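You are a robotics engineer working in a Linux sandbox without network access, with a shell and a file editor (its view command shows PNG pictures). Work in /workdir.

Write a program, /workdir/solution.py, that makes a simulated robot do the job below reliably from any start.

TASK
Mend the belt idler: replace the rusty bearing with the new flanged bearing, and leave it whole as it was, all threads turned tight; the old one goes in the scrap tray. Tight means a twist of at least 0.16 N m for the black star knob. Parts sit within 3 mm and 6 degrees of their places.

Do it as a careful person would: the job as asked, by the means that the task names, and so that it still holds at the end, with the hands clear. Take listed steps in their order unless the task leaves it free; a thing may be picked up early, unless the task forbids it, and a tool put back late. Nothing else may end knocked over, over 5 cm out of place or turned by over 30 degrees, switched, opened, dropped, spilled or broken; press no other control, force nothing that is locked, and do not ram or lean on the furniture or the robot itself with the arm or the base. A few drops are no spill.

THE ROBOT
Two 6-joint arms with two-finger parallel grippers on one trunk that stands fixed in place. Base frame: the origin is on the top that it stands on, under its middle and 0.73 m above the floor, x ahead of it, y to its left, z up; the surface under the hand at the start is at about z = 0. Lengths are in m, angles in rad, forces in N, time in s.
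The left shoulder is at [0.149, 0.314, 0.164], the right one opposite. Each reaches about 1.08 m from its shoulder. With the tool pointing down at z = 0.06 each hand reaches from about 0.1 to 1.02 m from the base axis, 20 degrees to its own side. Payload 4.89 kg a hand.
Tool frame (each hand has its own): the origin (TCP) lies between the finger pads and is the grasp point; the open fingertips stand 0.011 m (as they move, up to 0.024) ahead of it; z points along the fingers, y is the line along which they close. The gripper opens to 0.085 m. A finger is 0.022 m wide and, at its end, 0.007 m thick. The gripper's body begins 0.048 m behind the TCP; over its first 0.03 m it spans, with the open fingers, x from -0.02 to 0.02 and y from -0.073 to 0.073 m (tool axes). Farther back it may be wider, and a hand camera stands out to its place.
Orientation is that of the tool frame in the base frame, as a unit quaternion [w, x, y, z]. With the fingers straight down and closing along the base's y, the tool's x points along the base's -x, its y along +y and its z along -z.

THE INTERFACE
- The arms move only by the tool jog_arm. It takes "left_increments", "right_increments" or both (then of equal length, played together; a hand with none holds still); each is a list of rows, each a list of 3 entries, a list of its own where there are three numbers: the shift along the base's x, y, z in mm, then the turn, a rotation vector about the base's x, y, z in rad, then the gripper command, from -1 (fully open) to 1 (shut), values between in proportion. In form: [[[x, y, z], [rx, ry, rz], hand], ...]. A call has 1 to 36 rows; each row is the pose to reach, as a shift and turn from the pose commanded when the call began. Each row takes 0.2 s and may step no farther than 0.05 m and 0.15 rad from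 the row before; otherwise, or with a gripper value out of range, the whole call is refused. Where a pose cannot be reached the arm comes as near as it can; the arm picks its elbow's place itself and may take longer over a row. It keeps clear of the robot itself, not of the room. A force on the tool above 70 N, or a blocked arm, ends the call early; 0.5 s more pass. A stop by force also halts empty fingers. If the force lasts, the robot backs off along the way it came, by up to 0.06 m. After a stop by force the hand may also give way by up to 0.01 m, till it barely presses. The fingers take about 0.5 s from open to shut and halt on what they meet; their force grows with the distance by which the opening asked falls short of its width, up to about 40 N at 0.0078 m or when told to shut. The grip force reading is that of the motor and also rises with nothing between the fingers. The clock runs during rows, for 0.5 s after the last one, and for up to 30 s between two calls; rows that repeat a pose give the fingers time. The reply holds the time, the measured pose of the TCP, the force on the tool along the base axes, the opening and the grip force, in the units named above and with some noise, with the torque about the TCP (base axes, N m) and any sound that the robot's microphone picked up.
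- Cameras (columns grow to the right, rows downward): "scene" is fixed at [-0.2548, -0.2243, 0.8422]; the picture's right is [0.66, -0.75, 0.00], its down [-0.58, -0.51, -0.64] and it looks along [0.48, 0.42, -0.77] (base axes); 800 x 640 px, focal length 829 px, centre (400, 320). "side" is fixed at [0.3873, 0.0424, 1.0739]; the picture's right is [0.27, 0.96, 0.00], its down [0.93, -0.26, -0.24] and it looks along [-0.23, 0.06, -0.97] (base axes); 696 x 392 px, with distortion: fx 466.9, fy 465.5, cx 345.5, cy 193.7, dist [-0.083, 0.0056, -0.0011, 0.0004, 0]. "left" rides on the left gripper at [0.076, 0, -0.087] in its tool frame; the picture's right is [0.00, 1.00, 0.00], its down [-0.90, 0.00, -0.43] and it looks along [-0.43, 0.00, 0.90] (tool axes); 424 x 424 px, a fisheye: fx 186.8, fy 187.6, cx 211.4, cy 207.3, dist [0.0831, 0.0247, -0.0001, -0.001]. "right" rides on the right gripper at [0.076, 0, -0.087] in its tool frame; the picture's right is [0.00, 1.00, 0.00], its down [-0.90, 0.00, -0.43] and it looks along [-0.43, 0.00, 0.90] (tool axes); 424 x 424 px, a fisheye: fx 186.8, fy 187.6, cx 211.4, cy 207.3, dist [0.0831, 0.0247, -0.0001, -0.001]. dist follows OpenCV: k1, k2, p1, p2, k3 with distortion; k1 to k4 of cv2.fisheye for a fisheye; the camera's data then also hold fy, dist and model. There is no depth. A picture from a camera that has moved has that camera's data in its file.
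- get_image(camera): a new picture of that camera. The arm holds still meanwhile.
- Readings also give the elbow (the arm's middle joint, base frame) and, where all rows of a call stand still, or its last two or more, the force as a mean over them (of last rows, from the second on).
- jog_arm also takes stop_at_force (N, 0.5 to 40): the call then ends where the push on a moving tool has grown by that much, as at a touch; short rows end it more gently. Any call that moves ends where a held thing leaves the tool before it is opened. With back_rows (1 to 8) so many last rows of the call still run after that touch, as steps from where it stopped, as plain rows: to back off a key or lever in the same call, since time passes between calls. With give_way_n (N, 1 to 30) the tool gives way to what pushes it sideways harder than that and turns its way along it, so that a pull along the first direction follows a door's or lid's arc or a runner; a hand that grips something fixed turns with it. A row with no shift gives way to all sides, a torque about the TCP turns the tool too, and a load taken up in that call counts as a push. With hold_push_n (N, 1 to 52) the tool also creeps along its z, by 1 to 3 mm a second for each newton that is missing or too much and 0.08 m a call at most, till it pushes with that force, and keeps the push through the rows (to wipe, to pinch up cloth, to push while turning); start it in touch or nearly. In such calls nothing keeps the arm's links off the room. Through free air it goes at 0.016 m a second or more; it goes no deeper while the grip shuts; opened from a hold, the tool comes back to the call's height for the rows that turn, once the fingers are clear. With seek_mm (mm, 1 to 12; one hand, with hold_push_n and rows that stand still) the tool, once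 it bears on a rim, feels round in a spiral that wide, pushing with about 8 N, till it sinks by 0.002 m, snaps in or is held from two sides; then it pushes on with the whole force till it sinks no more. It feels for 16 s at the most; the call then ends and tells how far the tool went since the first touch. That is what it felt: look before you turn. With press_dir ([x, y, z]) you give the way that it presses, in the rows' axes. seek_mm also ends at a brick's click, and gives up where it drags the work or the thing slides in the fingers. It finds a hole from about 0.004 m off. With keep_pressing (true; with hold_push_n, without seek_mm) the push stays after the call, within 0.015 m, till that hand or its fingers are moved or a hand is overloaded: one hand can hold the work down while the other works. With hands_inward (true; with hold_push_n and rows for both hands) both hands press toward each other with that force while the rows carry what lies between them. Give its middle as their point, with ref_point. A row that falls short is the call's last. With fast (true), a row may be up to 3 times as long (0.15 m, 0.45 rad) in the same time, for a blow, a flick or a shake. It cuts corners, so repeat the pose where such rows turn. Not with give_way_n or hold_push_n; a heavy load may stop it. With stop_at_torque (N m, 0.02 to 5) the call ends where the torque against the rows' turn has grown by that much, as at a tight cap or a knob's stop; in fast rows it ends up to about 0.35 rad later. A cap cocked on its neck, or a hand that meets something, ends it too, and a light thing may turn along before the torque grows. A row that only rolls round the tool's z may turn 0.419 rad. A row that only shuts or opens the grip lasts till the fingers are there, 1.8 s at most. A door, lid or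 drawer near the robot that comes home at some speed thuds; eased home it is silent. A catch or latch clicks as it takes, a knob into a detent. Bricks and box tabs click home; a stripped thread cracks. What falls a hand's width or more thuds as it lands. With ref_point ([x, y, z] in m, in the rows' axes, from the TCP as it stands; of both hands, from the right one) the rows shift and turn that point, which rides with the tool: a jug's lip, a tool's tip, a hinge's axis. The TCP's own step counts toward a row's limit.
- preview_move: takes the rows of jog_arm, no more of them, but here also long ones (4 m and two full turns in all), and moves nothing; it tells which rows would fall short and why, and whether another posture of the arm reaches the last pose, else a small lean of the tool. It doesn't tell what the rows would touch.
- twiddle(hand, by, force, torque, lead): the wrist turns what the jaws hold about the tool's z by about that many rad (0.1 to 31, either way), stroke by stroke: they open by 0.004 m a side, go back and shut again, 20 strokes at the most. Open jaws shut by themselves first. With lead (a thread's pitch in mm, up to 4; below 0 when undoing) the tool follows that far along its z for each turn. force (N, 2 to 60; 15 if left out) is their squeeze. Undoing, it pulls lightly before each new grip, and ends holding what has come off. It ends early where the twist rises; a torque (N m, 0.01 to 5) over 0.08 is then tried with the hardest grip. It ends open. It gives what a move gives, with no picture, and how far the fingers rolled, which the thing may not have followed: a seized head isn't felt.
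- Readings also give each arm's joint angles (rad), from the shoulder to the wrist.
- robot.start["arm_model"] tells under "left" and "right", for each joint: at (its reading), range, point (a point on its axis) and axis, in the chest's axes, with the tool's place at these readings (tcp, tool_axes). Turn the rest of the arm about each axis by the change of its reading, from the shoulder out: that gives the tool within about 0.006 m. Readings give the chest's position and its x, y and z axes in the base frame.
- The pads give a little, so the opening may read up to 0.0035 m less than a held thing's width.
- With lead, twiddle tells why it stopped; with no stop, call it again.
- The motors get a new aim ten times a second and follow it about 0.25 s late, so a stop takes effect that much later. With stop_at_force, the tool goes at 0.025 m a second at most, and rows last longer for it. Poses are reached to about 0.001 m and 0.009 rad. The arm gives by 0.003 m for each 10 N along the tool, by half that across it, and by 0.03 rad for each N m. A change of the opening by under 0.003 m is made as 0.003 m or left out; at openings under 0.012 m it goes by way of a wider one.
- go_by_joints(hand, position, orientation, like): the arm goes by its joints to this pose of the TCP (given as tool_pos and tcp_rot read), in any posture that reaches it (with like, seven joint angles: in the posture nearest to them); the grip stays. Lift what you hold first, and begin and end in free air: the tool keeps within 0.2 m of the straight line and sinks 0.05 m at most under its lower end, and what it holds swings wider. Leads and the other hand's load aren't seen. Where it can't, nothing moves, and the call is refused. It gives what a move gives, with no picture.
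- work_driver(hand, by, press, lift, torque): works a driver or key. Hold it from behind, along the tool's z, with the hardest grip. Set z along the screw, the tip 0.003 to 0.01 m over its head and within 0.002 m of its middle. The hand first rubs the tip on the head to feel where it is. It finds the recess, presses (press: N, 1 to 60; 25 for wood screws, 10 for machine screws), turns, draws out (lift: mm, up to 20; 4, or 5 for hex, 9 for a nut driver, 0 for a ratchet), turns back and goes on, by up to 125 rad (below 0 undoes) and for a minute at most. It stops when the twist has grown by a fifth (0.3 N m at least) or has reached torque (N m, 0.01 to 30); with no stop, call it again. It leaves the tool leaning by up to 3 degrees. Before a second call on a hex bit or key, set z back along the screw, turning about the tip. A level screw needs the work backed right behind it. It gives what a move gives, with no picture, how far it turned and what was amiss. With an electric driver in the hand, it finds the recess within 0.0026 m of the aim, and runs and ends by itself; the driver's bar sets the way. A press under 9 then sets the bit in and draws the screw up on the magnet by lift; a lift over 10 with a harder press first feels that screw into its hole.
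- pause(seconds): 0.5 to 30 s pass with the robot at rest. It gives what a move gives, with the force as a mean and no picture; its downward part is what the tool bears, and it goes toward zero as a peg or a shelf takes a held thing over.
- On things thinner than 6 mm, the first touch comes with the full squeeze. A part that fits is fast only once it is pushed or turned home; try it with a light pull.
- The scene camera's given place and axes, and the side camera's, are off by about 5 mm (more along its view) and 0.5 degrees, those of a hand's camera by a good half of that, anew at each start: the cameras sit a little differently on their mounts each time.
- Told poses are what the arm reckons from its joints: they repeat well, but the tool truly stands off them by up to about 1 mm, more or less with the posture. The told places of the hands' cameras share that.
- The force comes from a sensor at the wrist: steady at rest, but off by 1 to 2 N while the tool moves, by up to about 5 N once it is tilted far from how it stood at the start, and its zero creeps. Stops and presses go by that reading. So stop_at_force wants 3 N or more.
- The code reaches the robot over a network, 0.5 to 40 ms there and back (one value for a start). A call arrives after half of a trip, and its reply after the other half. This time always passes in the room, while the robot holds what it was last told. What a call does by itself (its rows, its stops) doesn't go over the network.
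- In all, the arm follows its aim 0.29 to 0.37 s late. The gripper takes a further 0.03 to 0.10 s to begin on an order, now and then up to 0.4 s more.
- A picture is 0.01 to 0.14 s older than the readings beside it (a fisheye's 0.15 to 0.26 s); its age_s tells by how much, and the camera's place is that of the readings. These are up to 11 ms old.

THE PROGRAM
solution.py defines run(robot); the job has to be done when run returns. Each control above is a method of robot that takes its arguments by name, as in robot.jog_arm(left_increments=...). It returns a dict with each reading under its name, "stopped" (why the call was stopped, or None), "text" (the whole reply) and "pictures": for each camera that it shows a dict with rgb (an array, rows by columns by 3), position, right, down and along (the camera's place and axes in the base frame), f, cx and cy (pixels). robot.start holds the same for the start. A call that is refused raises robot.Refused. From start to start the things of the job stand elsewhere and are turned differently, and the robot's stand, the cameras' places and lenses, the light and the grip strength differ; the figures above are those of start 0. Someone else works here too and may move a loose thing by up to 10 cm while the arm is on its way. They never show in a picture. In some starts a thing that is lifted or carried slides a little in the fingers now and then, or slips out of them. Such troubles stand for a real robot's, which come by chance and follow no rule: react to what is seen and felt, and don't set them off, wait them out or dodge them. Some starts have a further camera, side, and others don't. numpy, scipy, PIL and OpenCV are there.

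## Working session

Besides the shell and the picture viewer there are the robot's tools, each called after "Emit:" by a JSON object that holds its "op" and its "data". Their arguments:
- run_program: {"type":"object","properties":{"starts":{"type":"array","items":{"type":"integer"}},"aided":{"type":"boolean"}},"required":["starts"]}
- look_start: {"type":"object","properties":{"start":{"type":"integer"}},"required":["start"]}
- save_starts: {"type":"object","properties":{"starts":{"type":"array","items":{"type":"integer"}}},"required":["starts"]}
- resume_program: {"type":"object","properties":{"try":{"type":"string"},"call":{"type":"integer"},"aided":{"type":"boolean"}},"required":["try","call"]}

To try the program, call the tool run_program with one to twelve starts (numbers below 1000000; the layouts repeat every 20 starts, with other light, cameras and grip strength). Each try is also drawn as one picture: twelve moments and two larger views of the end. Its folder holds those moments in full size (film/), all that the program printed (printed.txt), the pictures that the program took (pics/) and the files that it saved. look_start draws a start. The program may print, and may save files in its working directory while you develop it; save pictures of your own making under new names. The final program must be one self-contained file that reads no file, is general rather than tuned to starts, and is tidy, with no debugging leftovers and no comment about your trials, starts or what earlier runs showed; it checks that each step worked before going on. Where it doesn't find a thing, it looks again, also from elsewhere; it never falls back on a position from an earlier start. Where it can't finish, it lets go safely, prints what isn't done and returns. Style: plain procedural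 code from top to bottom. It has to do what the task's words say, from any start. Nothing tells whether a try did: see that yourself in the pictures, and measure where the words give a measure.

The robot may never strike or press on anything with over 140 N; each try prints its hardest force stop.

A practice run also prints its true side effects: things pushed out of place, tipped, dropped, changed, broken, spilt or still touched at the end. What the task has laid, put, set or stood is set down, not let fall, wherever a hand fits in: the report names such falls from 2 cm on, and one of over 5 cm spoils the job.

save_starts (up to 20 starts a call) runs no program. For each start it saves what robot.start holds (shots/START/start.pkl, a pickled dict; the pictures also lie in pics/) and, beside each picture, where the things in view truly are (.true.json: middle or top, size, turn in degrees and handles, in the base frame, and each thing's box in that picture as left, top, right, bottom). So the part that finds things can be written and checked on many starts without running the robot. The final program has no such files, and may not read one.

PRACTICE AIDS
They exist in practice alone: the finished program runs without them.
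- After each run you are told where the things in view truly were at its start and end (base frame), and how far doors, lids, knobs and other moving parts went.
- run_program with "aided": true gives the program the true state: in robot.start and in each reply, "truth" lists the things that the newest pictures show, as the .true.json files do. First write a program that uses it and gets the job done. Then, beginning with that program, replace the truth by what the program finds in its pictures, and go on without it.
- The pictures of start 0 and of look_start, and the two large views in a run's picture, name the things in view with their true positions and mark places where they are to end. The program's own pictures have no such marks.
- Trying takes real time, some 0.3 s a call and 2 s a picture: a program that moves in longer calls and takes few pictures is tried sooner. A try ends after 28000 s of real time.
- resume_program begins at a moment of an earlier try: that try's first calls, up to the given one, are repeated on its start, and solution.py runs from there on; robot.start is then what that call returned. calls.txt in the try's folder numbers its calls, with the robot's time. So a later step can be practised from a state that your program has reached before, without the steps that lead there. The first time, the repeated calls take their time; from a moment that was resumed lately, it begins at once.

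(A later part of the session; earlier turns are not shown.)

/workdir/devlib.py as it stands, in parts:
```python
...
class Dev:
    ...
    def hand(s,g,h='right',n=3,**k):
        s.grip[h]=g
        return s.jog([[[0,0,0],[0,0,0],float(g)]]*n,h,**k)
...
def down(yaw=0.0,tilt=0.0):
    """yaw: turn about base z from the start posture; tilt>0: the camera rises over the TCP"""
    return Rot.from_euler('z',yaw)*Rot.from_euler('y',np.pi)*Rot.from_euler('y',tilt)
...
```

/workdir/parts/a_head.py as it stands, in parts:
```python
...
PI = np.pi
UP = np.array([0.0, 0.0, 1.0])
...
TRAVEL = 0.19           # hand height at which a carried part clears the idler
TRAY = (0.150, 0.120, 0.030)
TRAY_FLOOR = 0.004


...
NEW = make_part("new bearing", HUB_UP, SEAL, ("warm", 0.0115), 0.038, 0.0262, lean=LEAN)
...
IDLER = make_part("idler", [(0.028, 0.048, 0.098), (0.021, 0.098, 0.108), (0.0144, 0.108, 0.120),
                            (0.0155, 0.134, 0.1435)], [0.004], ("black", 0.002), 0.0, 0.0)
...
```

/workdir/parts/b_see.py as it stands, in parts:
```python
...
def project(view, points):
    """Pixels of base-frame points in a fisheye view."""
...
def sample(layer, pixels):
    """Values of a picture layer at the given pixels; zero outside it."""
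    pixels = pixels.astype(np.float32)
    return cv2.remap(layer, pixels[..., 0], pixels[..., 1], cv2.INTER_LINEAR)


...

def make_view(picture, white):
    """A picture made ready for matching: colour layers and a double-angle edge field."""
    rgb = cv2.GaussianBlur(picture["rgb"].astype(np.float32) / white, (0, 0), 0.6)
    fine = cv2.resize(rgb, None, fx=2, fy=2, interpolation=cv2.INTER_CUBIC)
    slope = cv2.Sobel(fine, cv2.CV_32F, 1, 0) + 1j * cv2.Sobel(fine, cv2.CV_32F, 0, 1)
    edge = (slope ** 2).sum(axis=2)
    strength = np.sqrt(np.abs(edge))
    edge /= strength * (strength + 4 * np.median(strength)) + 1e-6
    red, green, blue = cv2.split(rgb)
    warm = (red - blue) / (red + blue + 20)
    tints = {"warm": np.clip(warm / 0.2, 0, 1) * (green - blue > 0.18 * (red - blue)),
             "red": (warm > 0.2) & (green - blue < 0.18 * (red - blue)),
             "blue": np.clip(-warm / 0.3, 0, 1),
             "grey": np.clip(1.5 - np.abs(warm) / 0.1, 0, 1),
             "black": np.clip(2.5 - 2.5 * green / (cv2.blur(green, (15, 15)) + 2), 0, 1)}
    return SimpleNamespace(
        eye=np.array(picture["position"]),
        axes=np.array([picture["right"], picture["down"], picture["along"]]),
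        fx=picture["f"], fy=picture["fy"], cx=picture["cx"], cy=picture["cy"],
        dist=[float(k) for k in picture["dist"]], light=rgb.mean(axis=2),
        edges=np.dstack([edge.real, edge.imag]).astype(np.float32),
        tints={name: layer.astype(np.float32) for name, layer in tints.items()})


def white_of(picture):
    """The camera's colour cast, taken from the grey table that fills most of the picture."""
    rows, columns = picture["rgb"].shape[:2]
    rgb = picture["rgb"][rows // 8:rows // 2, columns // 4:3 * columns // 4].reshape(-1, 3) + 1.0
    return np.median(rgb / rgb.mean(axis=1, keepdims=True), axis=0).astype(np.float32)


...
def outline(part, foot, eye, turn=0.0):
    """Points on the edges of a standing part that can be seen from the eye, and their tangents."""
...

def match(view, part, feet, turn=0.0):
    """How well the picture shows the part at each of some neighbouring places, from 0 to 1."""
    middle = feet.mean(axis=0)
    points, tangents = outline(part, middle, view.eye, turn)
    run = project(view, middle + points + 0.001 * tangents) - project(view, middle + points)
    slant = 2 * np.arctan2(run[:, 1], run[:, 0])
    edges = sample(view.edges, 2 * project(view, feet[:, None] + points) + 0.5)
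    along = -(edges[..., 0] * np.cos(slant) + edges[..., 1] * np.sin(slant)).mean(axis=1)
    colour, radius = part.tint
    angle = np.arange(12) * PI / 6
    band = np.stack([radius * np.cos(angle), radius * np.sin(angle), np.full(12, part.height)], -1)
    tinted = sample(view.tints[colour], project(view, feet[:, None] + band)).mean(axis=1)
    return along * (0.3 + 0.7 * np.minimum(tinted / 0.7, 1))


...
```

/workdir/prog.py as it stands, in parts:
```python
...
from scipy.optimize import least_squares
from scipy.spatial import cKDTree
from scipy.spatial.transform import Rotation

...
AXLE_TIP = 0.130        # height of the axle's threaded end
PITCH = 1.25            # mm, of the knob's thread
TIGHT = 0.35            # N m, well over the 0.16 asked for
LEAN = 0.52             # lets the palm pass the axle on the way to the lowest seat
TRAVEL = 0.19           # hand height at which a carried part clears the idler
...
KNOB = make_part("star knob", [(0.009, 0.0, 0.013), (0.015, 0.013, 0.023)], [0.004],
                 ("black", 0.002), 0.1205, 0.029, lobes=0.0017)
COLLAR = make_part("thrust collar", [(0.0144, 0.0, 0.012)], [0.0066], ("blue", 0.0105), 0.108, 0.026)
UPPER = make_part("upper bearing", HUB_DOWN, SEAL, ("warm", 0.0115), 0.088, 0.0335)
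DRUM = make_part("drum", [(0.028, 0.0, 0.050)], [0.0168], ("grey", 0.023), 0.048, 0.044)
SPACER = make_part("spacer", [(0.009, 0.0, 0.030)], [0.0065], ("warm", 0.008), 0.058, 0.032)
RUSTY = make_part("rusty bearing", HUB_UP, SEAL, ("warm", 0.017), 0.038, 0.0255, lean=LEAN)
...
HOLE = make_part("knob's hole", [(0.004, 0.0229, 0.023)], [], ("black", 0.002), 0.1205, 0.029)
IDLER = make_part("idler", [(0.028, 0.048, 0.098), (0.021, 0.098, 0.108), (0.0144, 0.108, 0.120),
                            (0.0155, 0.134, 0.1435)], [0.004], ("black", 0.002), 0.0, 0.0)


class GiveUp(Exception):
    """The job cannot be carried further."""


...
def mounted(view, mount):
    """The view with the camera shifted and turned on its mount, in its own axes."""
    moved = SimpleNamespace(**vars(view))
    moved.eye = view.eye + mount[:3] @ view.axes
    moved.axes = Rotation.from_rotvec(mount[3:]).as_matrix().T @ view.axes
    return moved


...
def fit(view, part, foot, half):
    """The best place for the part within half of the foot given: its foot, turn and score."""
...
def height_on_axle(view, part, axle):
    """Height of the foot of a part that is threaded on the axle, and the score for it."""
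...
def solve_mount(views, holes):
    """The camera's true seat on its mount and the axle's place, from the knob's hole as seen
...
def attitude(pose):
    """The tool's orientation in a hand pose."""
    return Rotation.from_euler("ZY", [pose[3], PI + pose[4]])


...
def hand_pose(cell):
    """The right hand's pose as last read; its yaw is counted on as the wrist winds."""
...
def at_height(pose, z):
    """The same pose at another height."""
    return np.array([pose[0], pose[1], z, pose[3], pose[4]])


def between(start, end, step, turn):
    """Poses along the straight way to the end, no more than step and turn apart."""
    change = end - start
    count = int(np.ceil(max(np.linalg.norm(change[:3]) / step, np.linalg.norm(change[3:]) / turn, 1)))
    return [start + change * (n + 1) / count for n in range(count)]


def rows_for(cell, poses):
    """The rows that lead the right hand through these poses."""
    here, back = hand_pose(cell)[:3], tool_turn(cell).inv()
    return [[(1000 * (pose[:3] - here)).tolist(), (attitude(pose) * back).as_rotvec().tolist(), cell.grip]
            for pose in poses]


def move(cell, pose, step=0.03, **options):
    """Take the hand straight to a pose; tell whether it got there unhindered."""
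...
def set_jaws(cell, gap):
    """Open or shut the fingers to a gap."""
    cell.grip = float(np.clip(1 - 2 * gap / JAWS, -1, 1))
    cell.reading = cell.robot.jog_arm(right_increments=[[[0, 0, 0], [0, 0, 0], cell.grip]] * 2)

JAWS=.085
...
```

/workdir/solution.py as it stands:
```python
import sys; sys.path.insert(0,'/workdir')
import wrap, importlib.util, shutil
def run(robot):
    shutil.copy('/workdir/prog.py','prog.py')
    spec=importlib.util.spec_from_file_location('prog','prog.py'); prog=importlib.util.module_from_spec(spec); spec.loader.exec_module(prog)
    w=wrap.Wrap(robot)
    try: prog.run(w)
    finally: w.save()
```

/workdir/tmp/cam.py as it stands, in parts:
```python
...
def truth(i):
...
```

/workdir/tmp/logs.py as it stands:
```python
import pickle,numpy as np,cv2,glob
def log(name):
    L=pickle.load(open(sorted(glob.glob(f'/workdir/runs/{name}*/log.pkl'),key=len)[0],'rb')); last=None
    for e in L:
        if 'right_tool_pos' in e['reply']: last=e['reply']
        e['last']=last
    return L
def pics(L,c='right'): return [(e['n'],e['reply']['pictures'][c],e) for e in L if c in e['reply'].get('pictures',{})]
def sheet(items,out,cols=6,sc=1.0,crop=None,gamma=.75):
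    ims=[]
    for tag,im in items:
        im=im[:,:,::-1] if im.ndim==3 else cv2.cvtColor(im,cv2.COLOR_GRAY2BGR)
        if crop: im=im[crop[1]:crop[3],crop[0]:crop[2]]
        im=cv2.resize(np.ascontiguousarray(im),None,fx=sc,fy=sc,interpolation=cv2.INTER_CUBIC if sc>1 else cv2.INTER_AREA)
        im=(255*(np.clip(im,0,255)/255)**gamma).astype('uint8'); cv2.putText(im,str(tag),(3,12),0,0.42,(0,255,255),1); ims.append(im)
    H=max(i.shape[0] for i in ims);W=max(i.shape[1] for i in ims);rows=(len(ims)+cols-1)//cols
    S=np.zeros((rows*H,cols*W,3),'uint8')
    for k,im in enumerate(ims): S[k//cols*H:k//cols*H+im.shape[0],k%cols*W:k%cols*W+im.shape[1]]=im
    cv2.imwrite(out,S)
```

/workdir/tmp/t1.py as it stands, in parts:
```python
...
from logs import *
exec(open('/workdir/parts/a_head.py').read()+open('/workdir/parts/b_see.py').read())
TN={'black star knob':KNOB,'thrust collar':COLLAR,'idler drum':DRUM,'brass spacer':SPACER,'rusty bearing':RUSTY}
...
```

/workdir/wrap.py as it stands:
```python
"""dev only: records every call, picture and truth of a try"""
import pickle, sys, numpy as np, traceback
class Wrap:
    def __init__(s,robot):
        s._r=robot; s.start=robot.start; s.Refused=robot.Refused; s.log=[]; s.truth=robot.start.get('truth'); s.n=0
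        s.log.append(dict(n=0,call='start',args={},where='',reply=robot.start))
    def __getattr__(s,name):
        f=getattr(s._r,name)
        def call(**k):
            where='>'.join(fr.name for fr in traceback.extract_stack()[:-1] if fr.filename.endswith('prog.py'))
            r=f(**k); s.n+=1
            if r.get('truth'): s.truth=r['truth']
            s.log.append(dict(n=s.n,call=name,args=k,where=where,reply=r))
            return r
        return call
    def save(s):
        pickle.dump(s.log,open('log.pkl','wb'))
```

View /workdir/tmp/a.png

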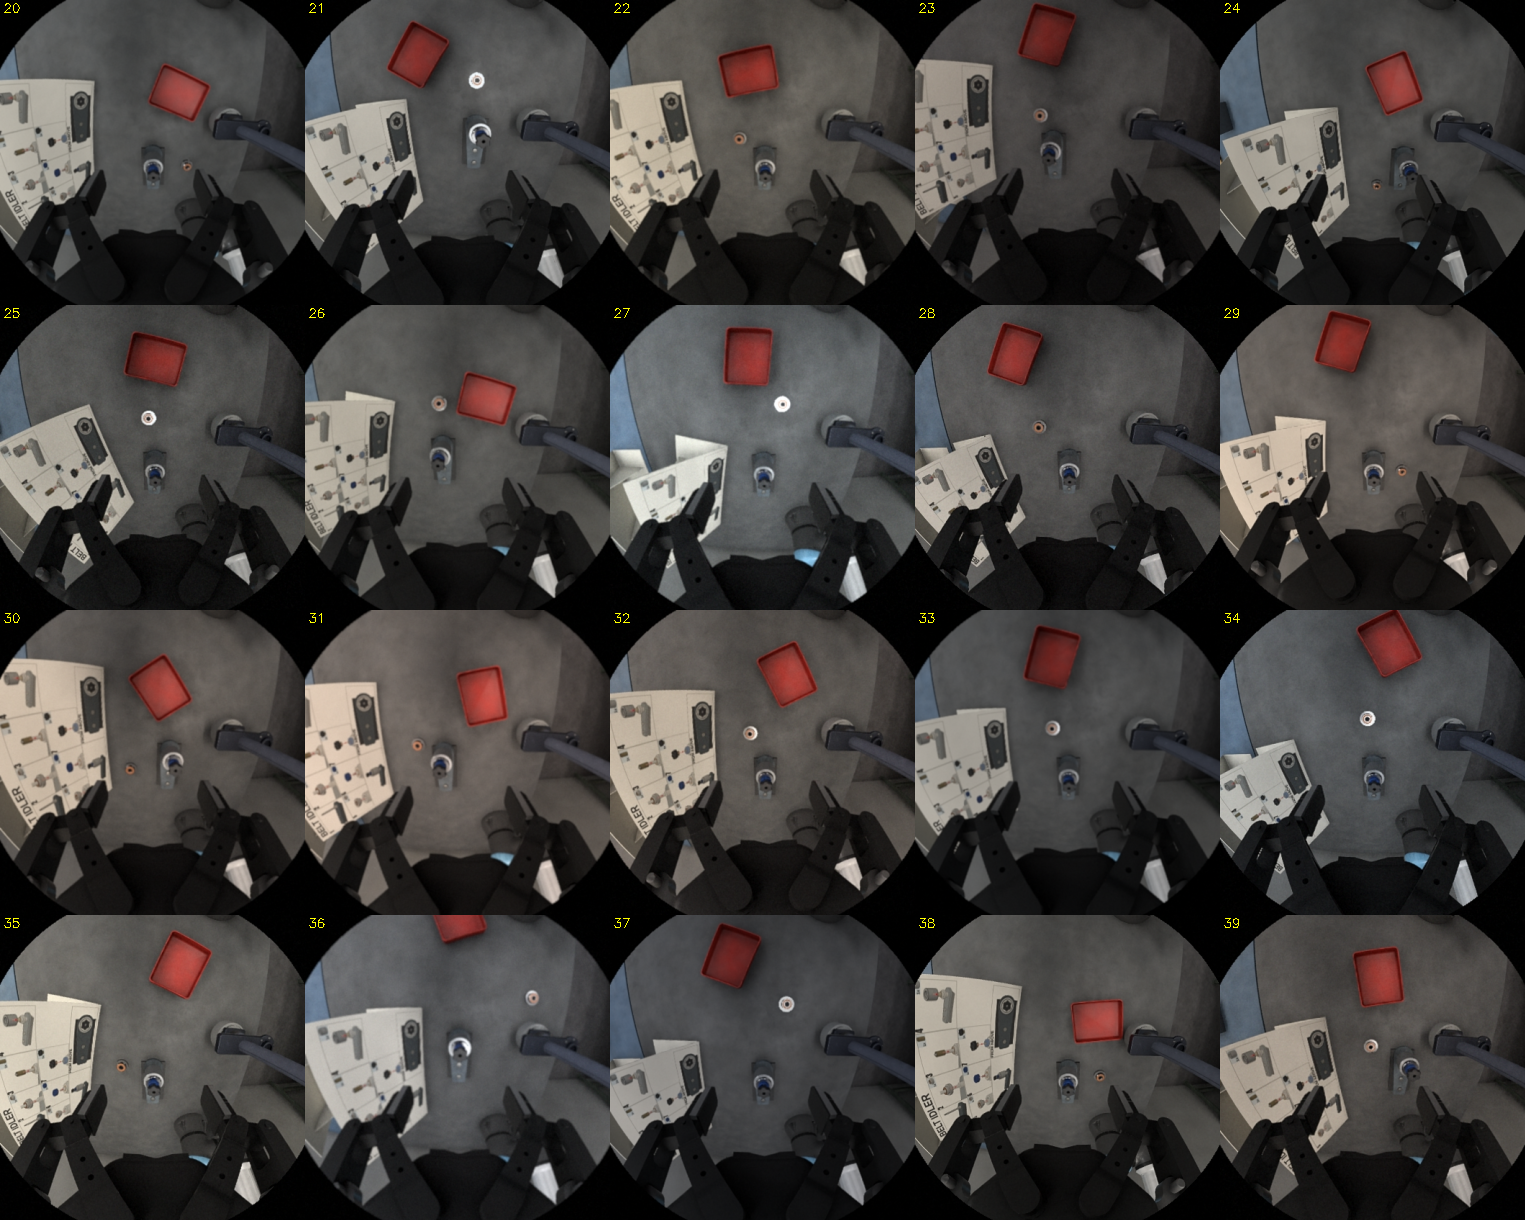

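```bash
cd /workdir; python - <<'E'
s=open('parts/a_head.py').read()
s=s.replace('''TRAY = (0.150, 0.120, 0.030)
TRAY_FLOOR = 0.004
''','''JAWS = 0.085            # the fingers' widest opening
TRAY = (0.150, 0.120, 0.030)
TRAY_FLOOR = 0.004
LEAFLET = (0.160, 0.420, 0.265)     # how far its face leans back, its width and its height
CELL = 0.002
TABLE = np.dstack([*np.meshgrid(CELL * np.arange(-60, 320), CELL * np.arange(-260, 220)),
                   np.zeros((480, 380))])
''')
open('parts/a_head.py','w').write(s)
s=open('parts/b_see.py').read()
s=s.replace('''    warm = (red - blue) / (red + blue + 20)
    tints = {"warm": np.clip(warm / 0.2, 0, 1) * (green - blue > 0.18 * (red - blue)),
             "red": (warm > 0.2) & (green - blue < 0.18 * (red - blue)),
''','''    warm = (red - blue) / (red + blue + 20)
    table = np.median(middle_of(green))
    scarlet = (warm > 0.2) & (green - blue < 0.18 * (red - blue))
    tints = {"warm": np.clip(warm / 0.2, 0, 1) * (green - blue > 0.18 * (red - blue)),
             "red": np.where(scarlet, 1, -1 * (green > 0.6 * table)),
             "white": np.where(np.minimum(red, blue) > 1.4 * table, 1, -1 * (green > 0.6 * table)),
''')
s=s.replace('''def white_of(picture):
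    """The camera's colour cast, taken from the grey table that fills most of the picture."""
    rows, columns = picture["rgb"].shape[:2]
    rgb = picture["rgb"][rows // 8:rows // 2, columns // 4:3 * columns // 4].reshape(-1, 3) + 1.0
''','''def white_of(picture):
    """The camera's colour cast, taken from the grey table."""
    rgb = middle_of(picture["rgb"]).reshape(-1, 3) + 1.0
''')
s=s.replace('''def make_view(''','''def middle_of(layer):
    """The stretch of a picture ahead of the fingers, which the table mostly fills."""
    rows, columns = layer.shape[:2]
    return layer[rows // 8:rows // 2, columns // 4:3 * columns // 4]


def make_view(''')
open('parts/b_see.py','w').write(s)
E
cat > parts/c_find.py <<'E'

# ---------------------------------------------------------------- searching the table

def level(turn):
    """The level unit vector with this heading."""
    return np.array([np.cos(turn), np.sin(turn), 0.0])


def plan_of(views, colour, z):
    """A colour's mean over the views, laid out on the table's grid as if it lay at height z."""
    return np.mean([sample(view.tints[colour], project(view, TABLE + z * UP)) for view in views], axis=0)


def find_boxes(plan, boxes, turns):
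    """Where a pattern of boxes (offset, length, width, weight) fits a plan: foot, turn and score."""
    reach = int(max(np.hypot(length, width) for _, length, width, _ in boxes) / CELL / 2) + 6
    x, y = CELL * np.array(np.meshgrid(*[np.arange(-reach, reach + 1)] * 2))
    best = SimpleNamespace(score=-np.inf)
    for turn in turns:
        along, across = x * np.cos(turn) + y * np.sin(turn), y * np.cos(turn) - x * np.sin(turn)
        kernel = sum(weight * CELL ** 2 / (length * width)
                     * ((abs(along - offset) < length / 2) & (abs(across) < width / 2))
                     for offset, length, width, weight in boxes)
        scores = cv2.filter2D(plan, -1, kernel, borderType=cv2.BORDER_CONSTANT)
        if scores.max() > best.score:
            where = np.unravel_index(scores.argmax(), scores.shape)
            best = SimpleNamespace(foot=TABLE[where], turn=turn, score=float(scores.max()))
    return best


def find_tray(views):
    """The red tray's middle and turn."""
    plan = plan_of(views, "red", TRAY[2] / 2)
    return find_boxes(plan, [(0.0, TRAY[0], TRAY[1], 1.0)], np.arange(0, PI, PI / 36))


def find_leaflet(views):
    """The middle of the white leaflet's lower edge, and the heading in which its face leans back."""
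    boxes = [(0.006, 0.012, LEAFLET[1], 0.5), (-0.006, 0.012, LEAFLET[1], -0.5)]
    return find_boxes(plan_of(views, "white", 0.0), boxes, np.arange(-PI / 2, PI / 2, PI / 72))


def score_plan(view, part):
    """How well the view shows the part standing on each cell of the table's grid."""
    plan = np.zeros(TABLE.shape[:2], np.float32)
    for row in range(0, plan.shape[0], 20):
        for column in range(0, plan.shape[1], 20):
            tile = np.s_[row:row + 20, column:column + 20]
            sight = TABLE[tile][10, 10] - view.eye
            if sight @ view.axes[2] > 0.5 * np.linalg.norm(sight):
                plan[tile] = match(view, part, TABLE[tile].reshape(-1, 3)).reshape(20, 20)
    return cv2.dilate(plan, np.ones((3, 3)))


def candidates(views, part, count):
    """The likeliest places of a part on the table, best first, each with its score."""
    plans = np.sort([score_plan(view, part) for view in views], axis=0)
    plan = cv2.blur(plans[-2:].mean(axis=0), (3, 3))
    found = []
    for _ in range(count):
        row, column = np.unravel_index(plan.argmax(), plan.shape)
        found.append((TABLE[row, column], float(plan[row, column])))
        cv2.circle(plan, (int(column), int(row)), int(part.span / CELL), 0, -1)
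    return found


def plate_heading(views, axle):
    """The heading in which the idler's plate runs out from under the axle."""
    turns = np.arange(0, 2 * PI, PI / 36)
    scores = np.zeros(len(turns))
    along, across = (grid.reshape(-1, 1) for grid in np.meshgrid(np.arange(0.045, 0.12, 0.005), [-1, 1]))
    for index, turn in enumerate(turns):
        for view in views:
            scores[index] += max(
                edge_fit(view, np.array([[*axle, 0.022]]), along * level(turn) + half * across * level(turn + PI / 2),
                         level(turn))[0] for half in np.arange(0.02, 0.034, 0.001))
    return turns[scores.argmax()]
E
python - <<'E'
s=open('/workdir/parts/b_see.py').read()
s=s.replace('''def match(view, part, feet, turn=0.0):
    """How well the picture shows the part at each of some neighbouring places, from 0 to 1."""
    middle = feet.mean(axis=0)
    points, tangents = outline(part, middle, view.eye, turn)
    run = project(view, middle + points + 0.001 * tangents) - project(view, middle + points)
    slant = 2 * np.arctan2(run[:, 1], run[:, 0])
    edges = sample(view.edges, 2 * project(view, feet[:, None] + points) + 0.5)
    along = -(edges[..., 0] * np.cos(slant) + edges[..., 1] * np.sin(slant)).mean(axis=1)
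''','''def edge_fit(view, feet, points, tangents):
    """How well the picture's edges follow an outline that is set on each of some neighbouring feet."""
    middle = feet.mean(axis=0)
    run = project(view, middle + points + 0.001 * tangents) - project(view, middle + points)
    slant = 2 * np.arctan2(run[:, 1], run[:, 0])
    edges = sample(view.edges, 2 * project(view, feet[:, None] + points) + 0.5)
    return -(edges[..., 0] * np.cos(slant) + edges[..., 1] * np.sin(slant)).mean(axis=1)


def match(view, part, feet, turn=0.0):
    """How well the picture shows the part at each of some neighbouring places, from 0 to 1."""
    along = edge_fit(view, feet, *outline(part, feet.mean(axis=0), view.eye, turn))
''')
open('/workdir/parts/b_see.py','w').write(s)
E
cat > tmp/t2.py <<'E'
import sys,time;sys.path.insert(0,'/workdir/tmp')
from logs import *
from cam import truth
exec(''.join(open('/workdir/parts/'+f).read() for f in ['a_head.py','b_see.py','c_find.py']))
from multiprocessing import Pool
def one(s):
    cv2.setNumThreads(1)
    P=pics(log(f'01?_start{s}')); T=truth(s%20); white=white_of(P[2][1])
    V=[make_view(p,white) for n,p,e in P[1:4]]
    t0=time.time(); t=find_tray(V); l=find_leaflet(V); t1=time.time()
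    tr=T['scrap tray']; lf=T['idler leaflet']; a=np.radians(lf['yaw']+90); f=np.array(lf['centre'])-.0965*level(a)
    o=f"{s} tray {np.round((t.foot-tr['top'])[:2]*1000)} {(np.degrees(t.turn)-tr['yaw']+90)%180-90:.0f} {t.score:.2f} leaf {(l.foot-f)@level(a)*1000:.0f} {(l.foot-f)@level(a+PI/2)*1000:.0f} {np.degrees(l.turn-a):.0f} {l.score:.2f} |"
    for part,nm in((IDLER,'idler drum'),(NEW,'new')):
        c=candidates(V,part,3); o+=' '+' '.join(f"{np.hypot(*(p-T[nm]['centre'])[:2])*1000:.0f}:{sc:.2f}" for p,sc in c)+' |'
    o+=f" plate {np.degrees(plate_heading(V,T['idler drum']['centre'][:2])):.0f} t {t1-t0:.1f} {time.time()-t1:.1f}"
    return o
if __name__=='__main__':
    for o in Pool(4).map(one,range(20,40)): print(o)
E
nproc; time python tmp/t2.py
```

```text
2
20 tray [-3. -4.] 2 0.98 leaf -3 6 -0 0.51 | 5:0.52 255:0.20 92:0.16 | 6:0.66 419:0.22 500:0.15 | plate 90 t 2.8 33.5
21 tray [ 1. -4.] 2 1.00 leaf 3 17 -1 0.63 | 1:0.48 128:0.24 264:0.15 | 4:0.55 270:0.20 431:0.13 | plate 90 t 2.6 37.3
22 tray [ 0. -3.] -1 0.99 leaf 0 -1 0 0.65 | 1:0.50 96:0.20 414:0.14 | 1:0.62 250:0.25 317:0.11 | plate 90 t 2.5 34.3
23 tray [ 1. -4.] -1 1.00 leaf 2 2 -0 0.81 | 1:0.56 78:0.23 246:0.17 | 0:0.66 221:0.23 214:0.11 | plate 90 t 2.5 36.9
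24 tray [ 1. -1.] 1 0.99 leaf 5 2 -0 0.71 | 3:0.53 240:0.22 126:0.19 | 3:0.63 286:0.18 299:0.11 | plate 85 t 2.6 33.9
25 tray [-1. -1.] -2 0.99 leaf 1 3 0 0.64 | 1:0.44 128:0.22 239:0.12 | 1:0.40 203:0.17 322:0.12 | plate 90 t 2.5 36.5
26 tray [-3.  0.] -2 0.99 leaf 5 8 -2 0.73 | 1:0.51 113:0.22 179:0.18 | 1:0.60 194:0.23 161:0.09 | plate 90 t 2.6 33.7
27 tray [ 1. -7.] 0 1.00 leaf 3 -5 0 0.59 | 5:0.40 194:0.22 130:0.19 | 4:0.48 289:0.18 497:0.09 | plate 90 t 2.2 36.4
28 tray [-2. -3.] 4 0.95 leaf 1 -4 -1 0.59 | 1:0.46 130:0.19 245:0.12 | 2:0.62 225:0.17 196:0.09 | plate 90 t 2.5 35.1
29 tray [ 1. -2.] -1 1.00 leaf -2 2 -1 0.60 | 3:0.53 75:0.18 180:0.16 | 1:0.71 323:0.23 441:0.12 | plate 90 t 1.5 17.4
30 tray [-1. -3.] 1 1.00 leaf 1 11 -1 0.68 | 1:0.47 125:0.19 252:0.14 | 1:0.70 297:0.20 280:0.17 | plate 90 t 2.5 34.4
31 tray [ 0. -2.] 2 0.98 leaf 6 1 0 0.80 | 5:0.43 66:0.18 278:0.15 | 3:0.65 223:0.21 241:0.10 | plate 85 t 1.4 17.4
32 tray [0. 2.] 2 0.98 leaf 1 8 -2 0.49 | 1:0.43 113:0.23 217:0.15 | 1:0.50 159:0.20 420:0.16 | plate 85 t 2.5 34.8
33 tray [-1. -8.] 1 1.00 leaf -1 14 -1 0.58 | 1:0.49 128:0.27 235:0.17 | 3:0.54 183:0.22 336:0.16 | plate 95 t 1.3 17.3
34 tray [-2. -9.] 1 1.00 leaf 8 -6 -1 0.57 | 3:0.42 142:0.23 251:0.14 | 2:0.55 316:0.15 284:0.11 | plate 90 t 2.2 34.9
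35 tray [-8. -7.] -1 0.99 leaf -0 -9 2 0.49 | 3:0.35 77:0.17 222:0.14 | 5:0.59 182:0.19 252:0.13 | plate 90 t 1.3 17.2
36 tray [-4.  1.] 1 0.82 leaf 2 1 0 0.62 | 1:0.47 114:0.16 323:0.15 | 2:0.52 376:0.19 518:0.15 | plate 90 t 0.7 8.2
37 tray [ 3. -7.] -1 1.00 leaf 2 -5 -0 0.60 | 1:0.51 215:0.23 215:0.18 | 3:0.67 362:0.22 321:0.12 | plate 90 t 0.6 8.4
38 tray [-2.  0.] -2 0.99 leaf 2 -2 0 0.60 | 4:0.52 253:0.17 81:0.15 | 2:0.72 389:0.20 519:0.18 | plate 90 t 0.7 8.3
39 tray [-2. -5.] 1 0.99 leaf -0 5 -0 0.68 | 3:0.52 115:0.23 250:0.15 | 1:0.48 169:0.19 452:0.13 | plate 95 t 0.6 8.6
real	2m32.452s
user	4m59.178s
sys	0m0.776s
```

```bash
cd /workdir; cat >> parts/d_move.py <<'E'


def look(cell):
    """A new view from the right hand."""
    picture = cell.robot.get_image(camera="right")["pictures"]["right"]
    if cell.white is None:
        cell.white = white_of(picture)
    return mounted(make_view(picture, cell.white), cell.mount)


def park_left_arm(cell):
    """Fold the left arm up and swing it back, so that even its shoulder leaves the work."""
    pivot = np.array(cell.robot.start["arm_model"]["left"]["point"][0])
    x, y, z = cell.reading["left_tool_pos"] - pivot
    corners = np.array([[np.hypot(x, y), np.arctan2(y, x), z], [0.28, np.arctan2(y, x), 0.68], [0.28, -2.0, 0.68]])
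    for start, end in zip(corners, corners[1:]):
        way = [pivot + out * level(turn) + z * UP for out, turn, z in np.linspace(start, end, 26)[1:]]
        rows = [[(1000 * (point - cell.reading["left_tool_pos"])).tolist(), [0, 0, 0], -1] for point in way]
        cell.reading = cell.robot.jog_arm(left_increments=rows)
        if cell.reading["stopped"]:
            raise GiveUp("the left arm cannot be put aside")


# ---------------------------------------------------------------- keeping clear

def local(points, thing):
    """The coordinates of points along, across and over a thing that has a foot and a turn."""
    axes = np.array([level(thing.turn), level(thing.turn + PI / 2), UP])
    return np.moveaxis((points - thing.foot) @ axes.T, -1, 0)


def tray_margin(cell, points):
    """How far inside the tray's walls the points lie; below zero outside them."""
    x, y, _ = local(points, cell.tray)
    return np.minimum(TRAY[0] / 2 - abs(x), TRAY[1] / 2 - abs(y))


def clearance(cell, points, skip=()):
    """How far the points are at least from all known things but those named."""
    x, y, z = local(points, cell.axle)
    gaps = [np.maximum.reduce([abs(x - 0.055) - 0.09, abs(y) - 0.035, z - 0.024]),
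            np.maximum(abs(tray_margin(cell, points)), z - TRAY[2])]
    if IDLER.name not in skip:
        gaps.append(np.maximum(np.hypot(x, y) - IDLER.span / 2, z - IDLER.height))
    for name, place in cell.places.items():
        if name not in skip and not on_axle(place):
            x, y, z = local(points, place)
            gaps.append(np.maximum(np.hypot(x, y) - PARTS[name].span / 2, z - PARTS[name].height))
    if cell.leaflet:
        x, y, z = local(points, cell.leaflet)
        back, width, height = LEAFLET
        gaps.append(np.maximum.reduce([(z * back - x * height) / np.hypot(back, height), x - 0.2,
                                       abs(y) - width / 2 - 0.01, z - height]))
    return np.min(gaps, axis=0)


def on_axle(place):
    """Whether a part with this place sits on the axle rather than on the table."""
    return place.foot[2] > 0.03


def room(cell, poses, gap, skip=()):
    """The least clearance of the hand, taken as a set of balls, in these poses with this gap."""
    tip = np.sqrt(0.0572 ** 2 - (gap / 2 - 0.0049) ** 2) - 0.032
    balls = [(0, 0, -0.075, 0.03), (0, 0, -0.11, 0.047), (0, 0, -0.17, 0.045), (0, 0, -0.24, 0.07),
             (0.08, 0, -0.1, 0.026)]
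    for side in (-1, 1):
        balls += [(0, side * (gap / 2 + 0.007), tip - 0.008, 0.012), (0, side * (gap / 2 + 0.007), tip - 0.028, 0.013),
                  (0, side * (gap / 2 + 0.015), tip - 0.05, 0.02), (0, side * 0.05, -0.07, 0.025)]
    balls = np.array(balls)
    centres = np.array([pose[:3] + attitude(pose).apply(balls[:, :3]) for pose in poses])
    return (clearance(cell, centres, skip) - balls[:, 3]).min()


def route(cell, pose):
    """The corners of a way to a pose: up, across at a height that clears all things, and down."""
    here = hand_pose(cell)
    if np.linalg.norm((pose - here)[:2]) < 0.005 and np.linalg.norm((pose - here)[3:]) < 0.05:
        return [pose]
    for top in (TRAVEL, 0.26, 0.34):
        start, end = at_height(here, max(here[2], top)), at_height(pose, max(pose[2], top))
        if cell.axle is None or room(cell, between(start, end, 0.02, 0.2), JAWS) > 0.015:
            break
    return [start, end, pose]


def reachable(cell, pose):
    """Whether the arm can take the route to a pose, with some reach to spare round it."""
    corners = [hand_pose(cell), *route(cell, pose)]
    poses = [step for start, end in zip(corners, corners[1:]) for step in between(start, end, 0.2, 0.7)]
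    poses += [pose + [*(0.008 * level(turn) - 0.006 * UP), 0, 0] for turn in np.arange(4) * PI / 2]
    return "fall short" not in cell.robot.preview_move(right_increments=rows_for(cell, poses))["text"]


def travel(cell, pose):
    """Take the route to a pose."""
    for corner in route(cell, np.array(pose, float)):
        if np.abs(corner - hand_pose(cell)).max() > 0.002 and not move(cell, corner):
            raise Setback("the hand was held up on its way")


def pose_on(part, foot, yaw):
    """The hand pose that grips a part whose foot is there."""
    return np.array([*(foot + part.hold * UP + 0.004 * part.lean / LEAN * level(yaw)), yaw, part.lean])


def choose_pose(cell, part, foot, yaws=YAWS):
    """The reachable grip on a part there that leaves the hand most room and turns it least."""
    skip = (part.name, IDLER.name) if foot[2] > 0.03 else (part.name,)
    poses = [pose_on(part, foot, yaw) for yaw in yaws]
    rooms = np.array([room(cell, [pose, at_height(pose, pose[2] + 0.04)], part.span + PLAY, skip) for pose in poses])
    merits = np.minimum(rooms, 0.025) - 0.002 * abs(np.array(yaws) - hand_pose(cell)[3])
    for index in np.argsort(-merits):
        if rooms[index] > -0.004 and reachable(cell, poses[index]):
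            return poses[index]
    return None
E
cat > parts/e_job.py <<'E'

# ---------------------------------------------------------------- finding the things

def survey(cell, shift):
    """Views of the whole table from three sides, taken from a shifted stand."""
    views = []
    set_jaws(cell, JAWS)
    for pose in SURVEY:
        travel(cell, np.add(pose, [*shift, 0, 0, 0]))
        views.append(look(cell))
    return views


def find_things(cell):
    """Find the idler, the tray, the new bearing and the leaflet that stands behind them."""
    for shift in STANDS:
        views = survey(cell, shift)
        tray, leaflet = find_tray(views), find_leaflet(views)
        (axle, axle_score), (new, new_score) = candidates(views, IDLER, 1)[0], candidates(views, NEW, 1)[0]
        print("survey", tray, leaflet, axle, axle_score, new, new_score)  # DEV
        if tray.score > 0.5 and min(axle_score, new_score) > 0.3:
            cell.tray, cell.leaflet = tray, leaflet if leaflet.score > 0.3 else None
            cell.axle = SimpleNamespace(foot=axle, turn=plate_heading(views, axle[:2]))
            cell.places[NEW.name] = SimpleNamespace(foot=new, turn=0.0)
            return
    raise GiveUp("the idler, the tray or the new bearing cannot be found")


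def measure_axle(cell):
    """Look at the knob's hole from all round, to learn the axle's place and the camera's true seat."""
    views, holes = [], []
    for raised in (0.0, 0.015):
        for yaw, z in ((-PI / 2, 0.22), (0, 0.17), (PI / 2, 0.22), (PI, 0.17), (PI, 0.22), (PI / 2, 0.17)):
            pose = np.array([*cell.axle.foot[:2], z + raised, yaw, 0.0])
            if reachable(cell, pose):
                travel(cell, pose)
                view = look(cell)
                hole = fit(view, HOLE, cell.axle.foot + HOLE.seat * UP, 0.012)
                print("hole", np.round(hole.foot, 4), round(hole.score, 2))  # DEV
                if hole.score > 0.4:
                    views.append(view)
                    holes.append(hole.foot + HOLE.height * UP)
        if len(views) >= 4:
            mount, axle, misfit = solve_mount(views, holes)
            print("mount", np.round(1000 * mount, 2), axle, misfit)  # DEV
            if misfit < 1.2:
                cell.mount, cell.axle.foot = mount, np.array([*axle, 0.0])
                for part in STRIP:
                    cell.places[part.name] = SimpleNamespace(foot=seat_of(cell, part), turn=0.0)
                return
    raise GiveUp("the axle cannot be measured")


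def seat_of(cell, part):
    """Where the foot of a part belongs on the axle."""
    return cell.axle.foot + part.seat * UP


def find_again(cell, part):
    """Search the axle and then the table for a part that is not where it was."""
    set_jaws(cell, JAWS)
    cell.places.pop(part.name, None)
    travel(cell, [*cell.axle.foot[:2], TRAVEL, PI / 2, 0.0])
    height, score = height_on_axle(look(cell), part, cell.axle.foot[:2])
    print("again on axle", height, score)  # DEV
    if score > 0.35:
        cell.places[part.name] = SimpleNamespace(foot=cell.axle.foot + height * UP, turn=0.0)
        return
    for shift in STANDS:
        for foot, score in candidates(survey(cell, shift), part, 6):
            print("again", foot, score, clearance(cell, foot))  # DEV
            if score > 0.28 and clearance(cell, foot) > 0.005:
                cell.places[part.name] = SimpleNamespace(foot=foot, turn=0.0)
                return
    raise GiveUp(f"the {part.name} cannot be found standing anywhere")


# ---------------------------------------------------------------- taking hold of a part

def holds(cell, part):
    """Whether the fingers are shut on something as wide as the part."""
    return part.width - 0.004 < cell.reading["right_finger_gap"] < part.span + 0.004


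def check_hold(cell, part):
    """Make sure that the part is still between the fingers."""
    if not holds(cell, part):
        cell.places.pop(part.name, None)
        raise Setback(f"the {part.name} is not in the fingers")


def yaws_for(part, turn):
    """The yaws at which the fingers lie flat on the part."""
    if not part.lobes:
        return YAWS
    return [yaw for yaw in turn + np.arange(-4, 6) * PI / 3 if YAWS[0] < yaw < YAWS[-1]]


def come_over(cell, part):
    """Bring the open hand over the part, following it if it has been moved; give the grip pose."""
    set_jaws(cell, part.span + PLAY)
    for attempt in range(6):
        place = cell.places[part.name]
        pose = choose_pose(cell, part, place.foot, yaws_for(part, place.turn))
        if pose is None:
            raise GiveUp(f"the {part.name} cannot be reached")
        heights = [max(pose[2] + 0.04, 0.16)] if on_axle(place) else [0.11, pose[2] + 0.04]
        for z in heights:
            travel(cell, at_height(pose, z))
            view = look(cell)
            seen = fit(view, part, place.foot, 0.003 if on_axle(place) else 0.012)
            print("  see", part.name, np.round(1000 * (seen.foot - place.foot), 1), round(seen.turn, 2), round(seen.score, 2))  # DEV
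            if on_axle(place):
                seen.foot = place.foot
            elif seen.score < 0.3:
                cell.places.pop(part.name)
                raise Setback(f"the {part.name} is not where it was")
            cell.places[part.name] = seen
        askew = abs((seen.turn - pose[3] + PI / 6) % (PI / 3) - PI / 6) if part.lobes else 0.0
        if np.linalg.norm(seen.foot - place.foot) < 0.004 and askew < 0.1:
            return pose_on(part, seen.foot, pose[3])
    raise Setback(f"the {part.name} does not stay in one place")


def unscrew_knob(cell):
    """Turn the knob until it is off its thread and in the fingers."""
    for _ in range(7):
        cell.reading = cell.robot.twiddle(hand="right", by=-31, force=30, lead=-PITCH)
        note(cell, "unscrew")  # DEV
        if "come off" in (cell.reading["stopped"] or ""):
            return
    raise Setback("the knob does not come off")


def take(cell, part):
    """Grip a part, on the axle or on the table, and lift it clear."""
    if part.name not in cell.places:
        find_again(cell, part)
    pose = come_over(cell, part)
    if not move(cell, pose, 0.005, stop_at_force=6):
        raise Setback(f"the hand met something on its way to the {part.name}")
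    set_jaws(cell, 0.0)
    note(cell, "grip " + part.name)  # DEV
    check_hold(cell, part)
    look(cell)  # DEV
    if on_axle(cell.places.pop(part.name)) and part is KNOB:
        unscrew_knob(cell)
    move(cell, at_height(hand_pose(cell), TRAVEL), 0.015)
    note(cell, "lifted")  # DEV
    check_hold(cell, part)


# ---------------------------------------------------------------- setting a part down

def let_go(cell, part):
    """Open the fingers and rise to where the part can be seen."""
    set_jaws(cell, part.span + PLAY)
    pose = hand_pose(cell)
    near_axle = np.linalg.norm(pose[:2] - cell.axle.foot[:2]) < 0.02
    move(cell, at_height(pose, max(pose[2] + 0.04, 0.16 * near_axle)), 0.015)


def set_down(cell, part, pose, foot):
    """Lower the part until it stands at this foot, let it go and see that it is there."""
    travel(cell, at_height(pose, pose[2] + 0.02))
    check_hold(cell, part)
    move(cell, at_height(pose, pose[2] - 0.006), 0.002, stop_at_force=4)
    note(cell, "set " + part.name)  # DEV
    check_hold(cell, part)
    if hand_pose(cell)[2] > pose[2] + 0.012:
        move(cell, at_height(pose, TRAVEL))
        raise Setback(f"something is in the way under the {part.name}")
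    let_go(cell, part)
    seen = fit(look(cell), part, foot, 0.012)
    print("  stands", np.round(1000 * (seen.foot - foot), 1), round(seen.score, 2))  # DEV
    if seen.score < 0.25:
        raise Setback(f"the {part.name} does not stand where it was set")
    cell.places[part.name] = seen


def free_spots(cell, part):
    """Places on the table near the idler where the part has room, best first."""
    spots = TABLE[::10, ::10].reshape(-1, 3)
    gaps = np.minimum(clearance(cell, spots), -tray_margin(cell, spots)) - part.span / 2
    for point, keep_off in (((0, 0), 0.12), ((0.06, -0.42), 0.26), ((0.06, 0.42), 0.2)):
        gaps = np.minimum(gaps, np.linalg.norm(spots[:, :2] - point, axis=1) - keep_off)
    merits = np.minimum(gaps, 0.06) - 0.06 * np.linalg.norm(spots - cell.axle.foot, axis=1) - (spots[:, 0] < 0.05)
    return spots[np.argsort(-merits)[:12]]


def put_aside(cell, part):
    """Stand the held part on a bare piece of table."""
    for spot in free_spots(cell, part):
        pose = choose_pose(cell, part, spot)
        if pose is not None:
            print("spot", spot, np.round(pose, 3))  # DEV
            travel(cell, at_height(pose, TRAVEL))
            look(cell)
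            return set_down(cell, part, pose, spot)
    raise GiveUp(f"there is no room for the {part.name}")


def put_in_tray(cell, part):
    """Stand the held part in the tray, which is sighted anew on the way down."""
    for _ in range(4):
        foot = cell.tray.foot + TRAY_FLOOR * UP
        pose = choose_pose(cell, part, foot)
        if pose is None:
            raise GiveUp("the tray cannot be reached")
        for z in (TRAVEL, 0.10):
            travel(cell, at_height(pose, z))
            check_hold(cell, part)
            tray = find_tray([look(cell)])
            print("tray", tray)  # DEV
            if tray.score > 0.3 and np.linalg.norm(tray.foot - cell.tray.foot) > 0.012:
                cell.tray = tray
                break
        else:
            return set_down(cell, part, pose, foot)
    raise Setback("the tray does not stay in one place")


# ---------------------------------------------------------------- putting a part on the axle

def push(cell, force, shifts, turns):
    """Push straight down with a force while the hand makes these level shifts and turns."""
    rows = [[(1000 * shift).tolist(), [0, 0, float(turn)], cell.grip] for shift, turn in zip(shifts, turns)]
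    cell.reading = cell.robot.jog_arm(right_increments=rows, hold_push_n=force, press_dir=[0, 0, -1])


def over_axle(cell, part, yaws):
    """Bring the held part over the axle's tip; give the hand pose in which it will be seated."""
    pose = choose_pose(cell, part, seat_of(cell, part), yaws)
    if pose is None:
        raise GiveUp("the axle cannot be reached")
    travel(cell, at_height(pose, AXLE_TIP + 0.012 + part.hold))
    note(cell, "over axle")  # DEV
    check_hold(cell, part)
    look(cell)  # DEV
    return pose


def check_seat(cell, part):
    """Let go of a part on the axle and see that it sits at its height."""
    let_go(cell, part)
    height, score = height_on_axle(look(cell), part, cell.axle.foot[:2])
    print("  seat", part.name, round(1000 * (height - part.seat), 1), round(score, 2))  # DEV
    cell.places[part.name] = SimpleNamespace(foot=seat_of(cell, part), turn=0.0)


def slide_on(cell, part):
    """Slide the held part down the axle to its seat, twisting it where it catches."""
    pose = over_axle(cell, part, YAWS)
    for _ in range(3):
        move(cell, at_height(pose, pose[2] - 0.004), 0.005, stop_at_force=6)
        note(cell, f"slid {1000 * (hand_pose(cell)[2] - pose[2]):.1f}")  # DEV
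        check_hold(cell, part)
        if hand_pose(cell)[2] < pose[2] + 0.002:
            break
        phase = np.arange(1, 25) * PI / 6
        push(cell, 6, [0.0015 * np.sin(angle / 4) * level(angle) for angle in phase], 0.25 * np.sin(phase / 2))
    check_seat(cell, part)


def screw_on(cell, part):
    """Start the knob on its thread, run it down and tighten it."""
    pose = over_axle(cell, part, [PI / 2, PI / 4, 3 * PI / 4])
    move(cell, pose, 0.002, stop_at_force=4)
    note(cell, "on tip")  # DEV
    push(cell, 4, np.zeros((12, 3)), -0.2 * np.arange(1, 13))
    note(cell, "started")  # DEV
    for _ in range(6):
        cell.reading = cell.robot.twiddle(hand="right", by=31, force=30, lead=PITCH, torque=TIGHT)
        note(cell, "screw")  # DEV
        if "torque asked" in (cell.reading["stopped"] or ""):
            break
    check_seat(cell, part)


# ---------------------------------------------------------------- the job

def bring(cell, part, put):
    """Take a part and put it in its place, beginning anew after a setback."""
    for _ in range(5):
        try:
            if not (cell.grip == 1 and holds(cell, part)):
                take(cell, part)
            return put(cell, part)
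        except Setback as setback:
            print(f"{setback}: trying again")
            note(cell, "setback"); look(cell); cell.robot.get_image(camera="scene")  # DEV
    raise GiveUp(f"the {part.name} cannot be brought to its place")


def note(cell, tag):  # DEV
    r = cell.reading  # DEV
    print(f"{tag} #{getattr(cell.robot, 'n', '')} t{r['t']:.0f}", np.round(hand_pose(cell), 4), "F", r["right_contact_force"], "gap", r["right_finger_gap"], (r["stopped"] or "")[:60])  # DEV


def run(robot):
    cell = SimpleNamespace(robot=robot, reading=robot.start, grip=-1.0, white=None, mount=np.zeros(6),
                           axle=None, tray=None, leaflet=None, places={})
    try:
        park_left_arm(cell)
        move(cell, at_height(hand_pose(cell), 0.36))
        find_things(cell)
        measure_axle(cell)
        for part in STRIP:
            bring(cell, part, put_in_tray if part is RUSTY else put_aside)
        for part in BUILD:
            bring(cell, part, screw_on if part is KNOB else slide_on)
        travel(cell, SURVEY[1])
        look(cell)  # DEV
        print("The idler is mended.")
    except (GiveUp, Setback) as trouble:
        print(f"Not finished: {trouble}.")
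E
python - <<'E'
s=open('/workdir/parts/a_head.py').read()
s=s.replace('''class GiveUp(Exception):''','''STRIP = (KNOB, COLLAR, UPPER, DRUM, SPACER, RUSTY)
BUILD = (NEW, SPACER, DRUM, UPPER, COLLAR, KNOB)
PARTS = {part.name: part for part in STRIP + BUILD}


class Setback(Exception):
    """A step went wrong in a way that another try may mend."""


class GiveUp(Exception):''').replace('''0.0, 0.0)


STRIP''','''0.0, 0.0)
STRIP''')
s=s.replace('''TRAY = (0.150''','''PLAY = 0.016            # how much wider than a part the fingers open round it
YAWS = np.arange(-7, 15) * PI / 12
SURVEY = [(0.33, 0.0, 0.36, 0.0, 0.0), (0.24, -0.02, 0.33, PI / 2, 0.0), (0.24, 0.02, 0.33, -PI / 2, 0.0)]
STANDS = [(0.0, 0.0), (0.08, -0.12), (0.02, 0.12)]
TRAY = (0.150''').replace('from scipy.spatial import cKDTree\n','')
open('/workdir/parts/a_head.py','w').write(s)
E
cat > build.sh <<'E'
#!/bin/bash
# dev build: prog.py with DEV lines; final.py without
cd /workdir; cat parts/[a-z]_*.py > prog.py; grep -v '# DEV$' prog.py | cat -s > /dev/null
python - <<'P'
import re
s=''.join(l for l in open('/workdir/prog.py') if not l.rstrip().endswith('# DEV'))
s=re.sub(r'\n{4,}','\n\n\n',s)
s=re.sub(r'([^\n])\n\n(# -----)',r'\1\n\n\n\2',s)
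open('/workdir/final.py','w').write(s)
P
python -c "import prog, final" && (python -m pyflakes final.py 2>/dev/null; wc -l final.py)
E
chmod +x build.sh; ./build.sh
cat > dev_solution.py <<'E'
import sys; sys.path.insert(0,'/workdir')
import wrap, importlib.util, shutil, contextlib, io
def run(robot):
    shutil.copy('/workdir/prog.py','prog.py')
    spec=importlib.util.spec_from_file_location('prog','prog.py'); prog=importlib.util.module_from_spec(spec); spec.loader.exec_module(prog)
    w=wrap.Wrap(robot); out=io.StringIO()
    try:
        with contextlib.redirect_stdout(out): prog.run(w)
    finally:
        w.save(); open('dev.txt','w').write(out.getvalue())
        for l in out.getvalue().splitlines():
            if 'trying again' in l or l.startswith(('Not fin','The idler','Not done','!')): print(l)
E
cp dev_solution.py solution.py
```

```text
770 final.py
```

Emit:
{"op": "run_program", "data": {"starts": [40,41], "aided": true}}

```text
start 40: the program ran to its end; ended at 801 s after 321 calls; force stops 0; side effects: none; picture: runs/013_start40/film.png
truly, at the start (base frame, m): flanged bearing middle [0.112, 0.167, 0.01], turned 8.0 degrees; idler drum middle [0.235, 0.115, 0.073], turned -90.0 degrees; flanged bearing middle [0.235, 0.115, 0.098], turned -90.0 degrees; thrust collar middle [0.235, 0.115, 0.114], turned -90.0 degrees; black star knob middle [0.235, 0.115, 0.132], turned -90.0 degrees; rusty bearing middle [0.235, 0.115, 0.048], turned -90.0 degrees; scrap tray top [0.159, -0.082, 0.004], turned 158.0 degrees; idler leaflet middle [0.541, 0.063, 0.133], turned -100.0 degrees; scrap tray middle [0.159, -0.082, 0.015], turned 158.0 degrees
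truly, at the end (base frame, m): flanged bearing middle [0.235, 0.115, 0.048], turned 1.0 degrees; idler drum middle [0.235, 0.115, 0.073], turned -90.0 degrees; flanged bearing middle [0.235, 0.115, 0.098], turned -90.0 degrees; thrust collar middle [0.235, 0.115, 0.114], turned -90.0 degrees; black star knob middle [0.235, 0.115, 0.132], turned 44.0 degrees; rusty bearing middle [0.159, -0.083, 0.014], turned -89.0 degrees; scrap tray top [0.159, -0.082, 0.004], turned 158.0 degrees; scrap tray middle [0.159, -0.082, 0.015], turned 158.0 degrees; idler leaflet middle [0.541, 0.063, 0.133], turned -100.0 degrees
the spacer is not in the fingers: trying again
The idler is mended.

start 41: the program ran to its end; ended at 803 s after 314 calls; force stops 0; side effects: none; picture: runs/013_start41/film.png
truly, at the start (base frame, m): flanged bearing middle [0.188, -0.117, 0.01], turned 76.0 degrees; idler drum middle [0.185, 0.015, 0.073], turned -90.0 degrees; flanged bearing middle [0.185, 0.015, 0.098], turned -90.0 degrees; thrust collar middle [0.185, 0.015, 0.114], turned -90.0 degrees; black star knob middle [0.185, 0.015, 0.132], turned -90.0 degrees; rusty bearing middle [0.185, 0.015, 0.048], turned -90.0 degrees; scrap tray top [0.353, -0.188, 0.004], turned -122.0 degrees; idler leaflet middle [0.49, 0.145, 0.133], turned -89.0 degrees; carton leaflet middle [0.786, 0.185, 0.133], turned 90.0 degrees; scrap tray middle [0.353, -0.188, 0.015], turned -122.0 degrees
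truly, at the end (base frame, m): flanged bearing middle [0.185, 0.015, 0.048], turned 61.0 degrees; idler drum middle [0.185, 0.015, 0.073], turned -90.0 degrees; flanged bearing middle [0.185, 0.015, 0.098], turned -90.0 degrees; thrust collar middle [0.185, 0.015, 0.114], turned -90.0 degrees; black star knob middle [0.185, 0.015, 0.132], turned -15.0 degrees; rusty bearing middle [0.354, -0.192, 0.014], turned -105.0 degrees; scrap tray top [0.353, -0.188, 0.004], turned -122.0 degrees; scrap tray middle [0.353, -0.188, 0.015], turned -122.0 degrees; idler leaflet middle [0.49, 0.145, 0.133], turned -89.0 degrees
the drum is not where it was: trying again
The idler is mended.
```

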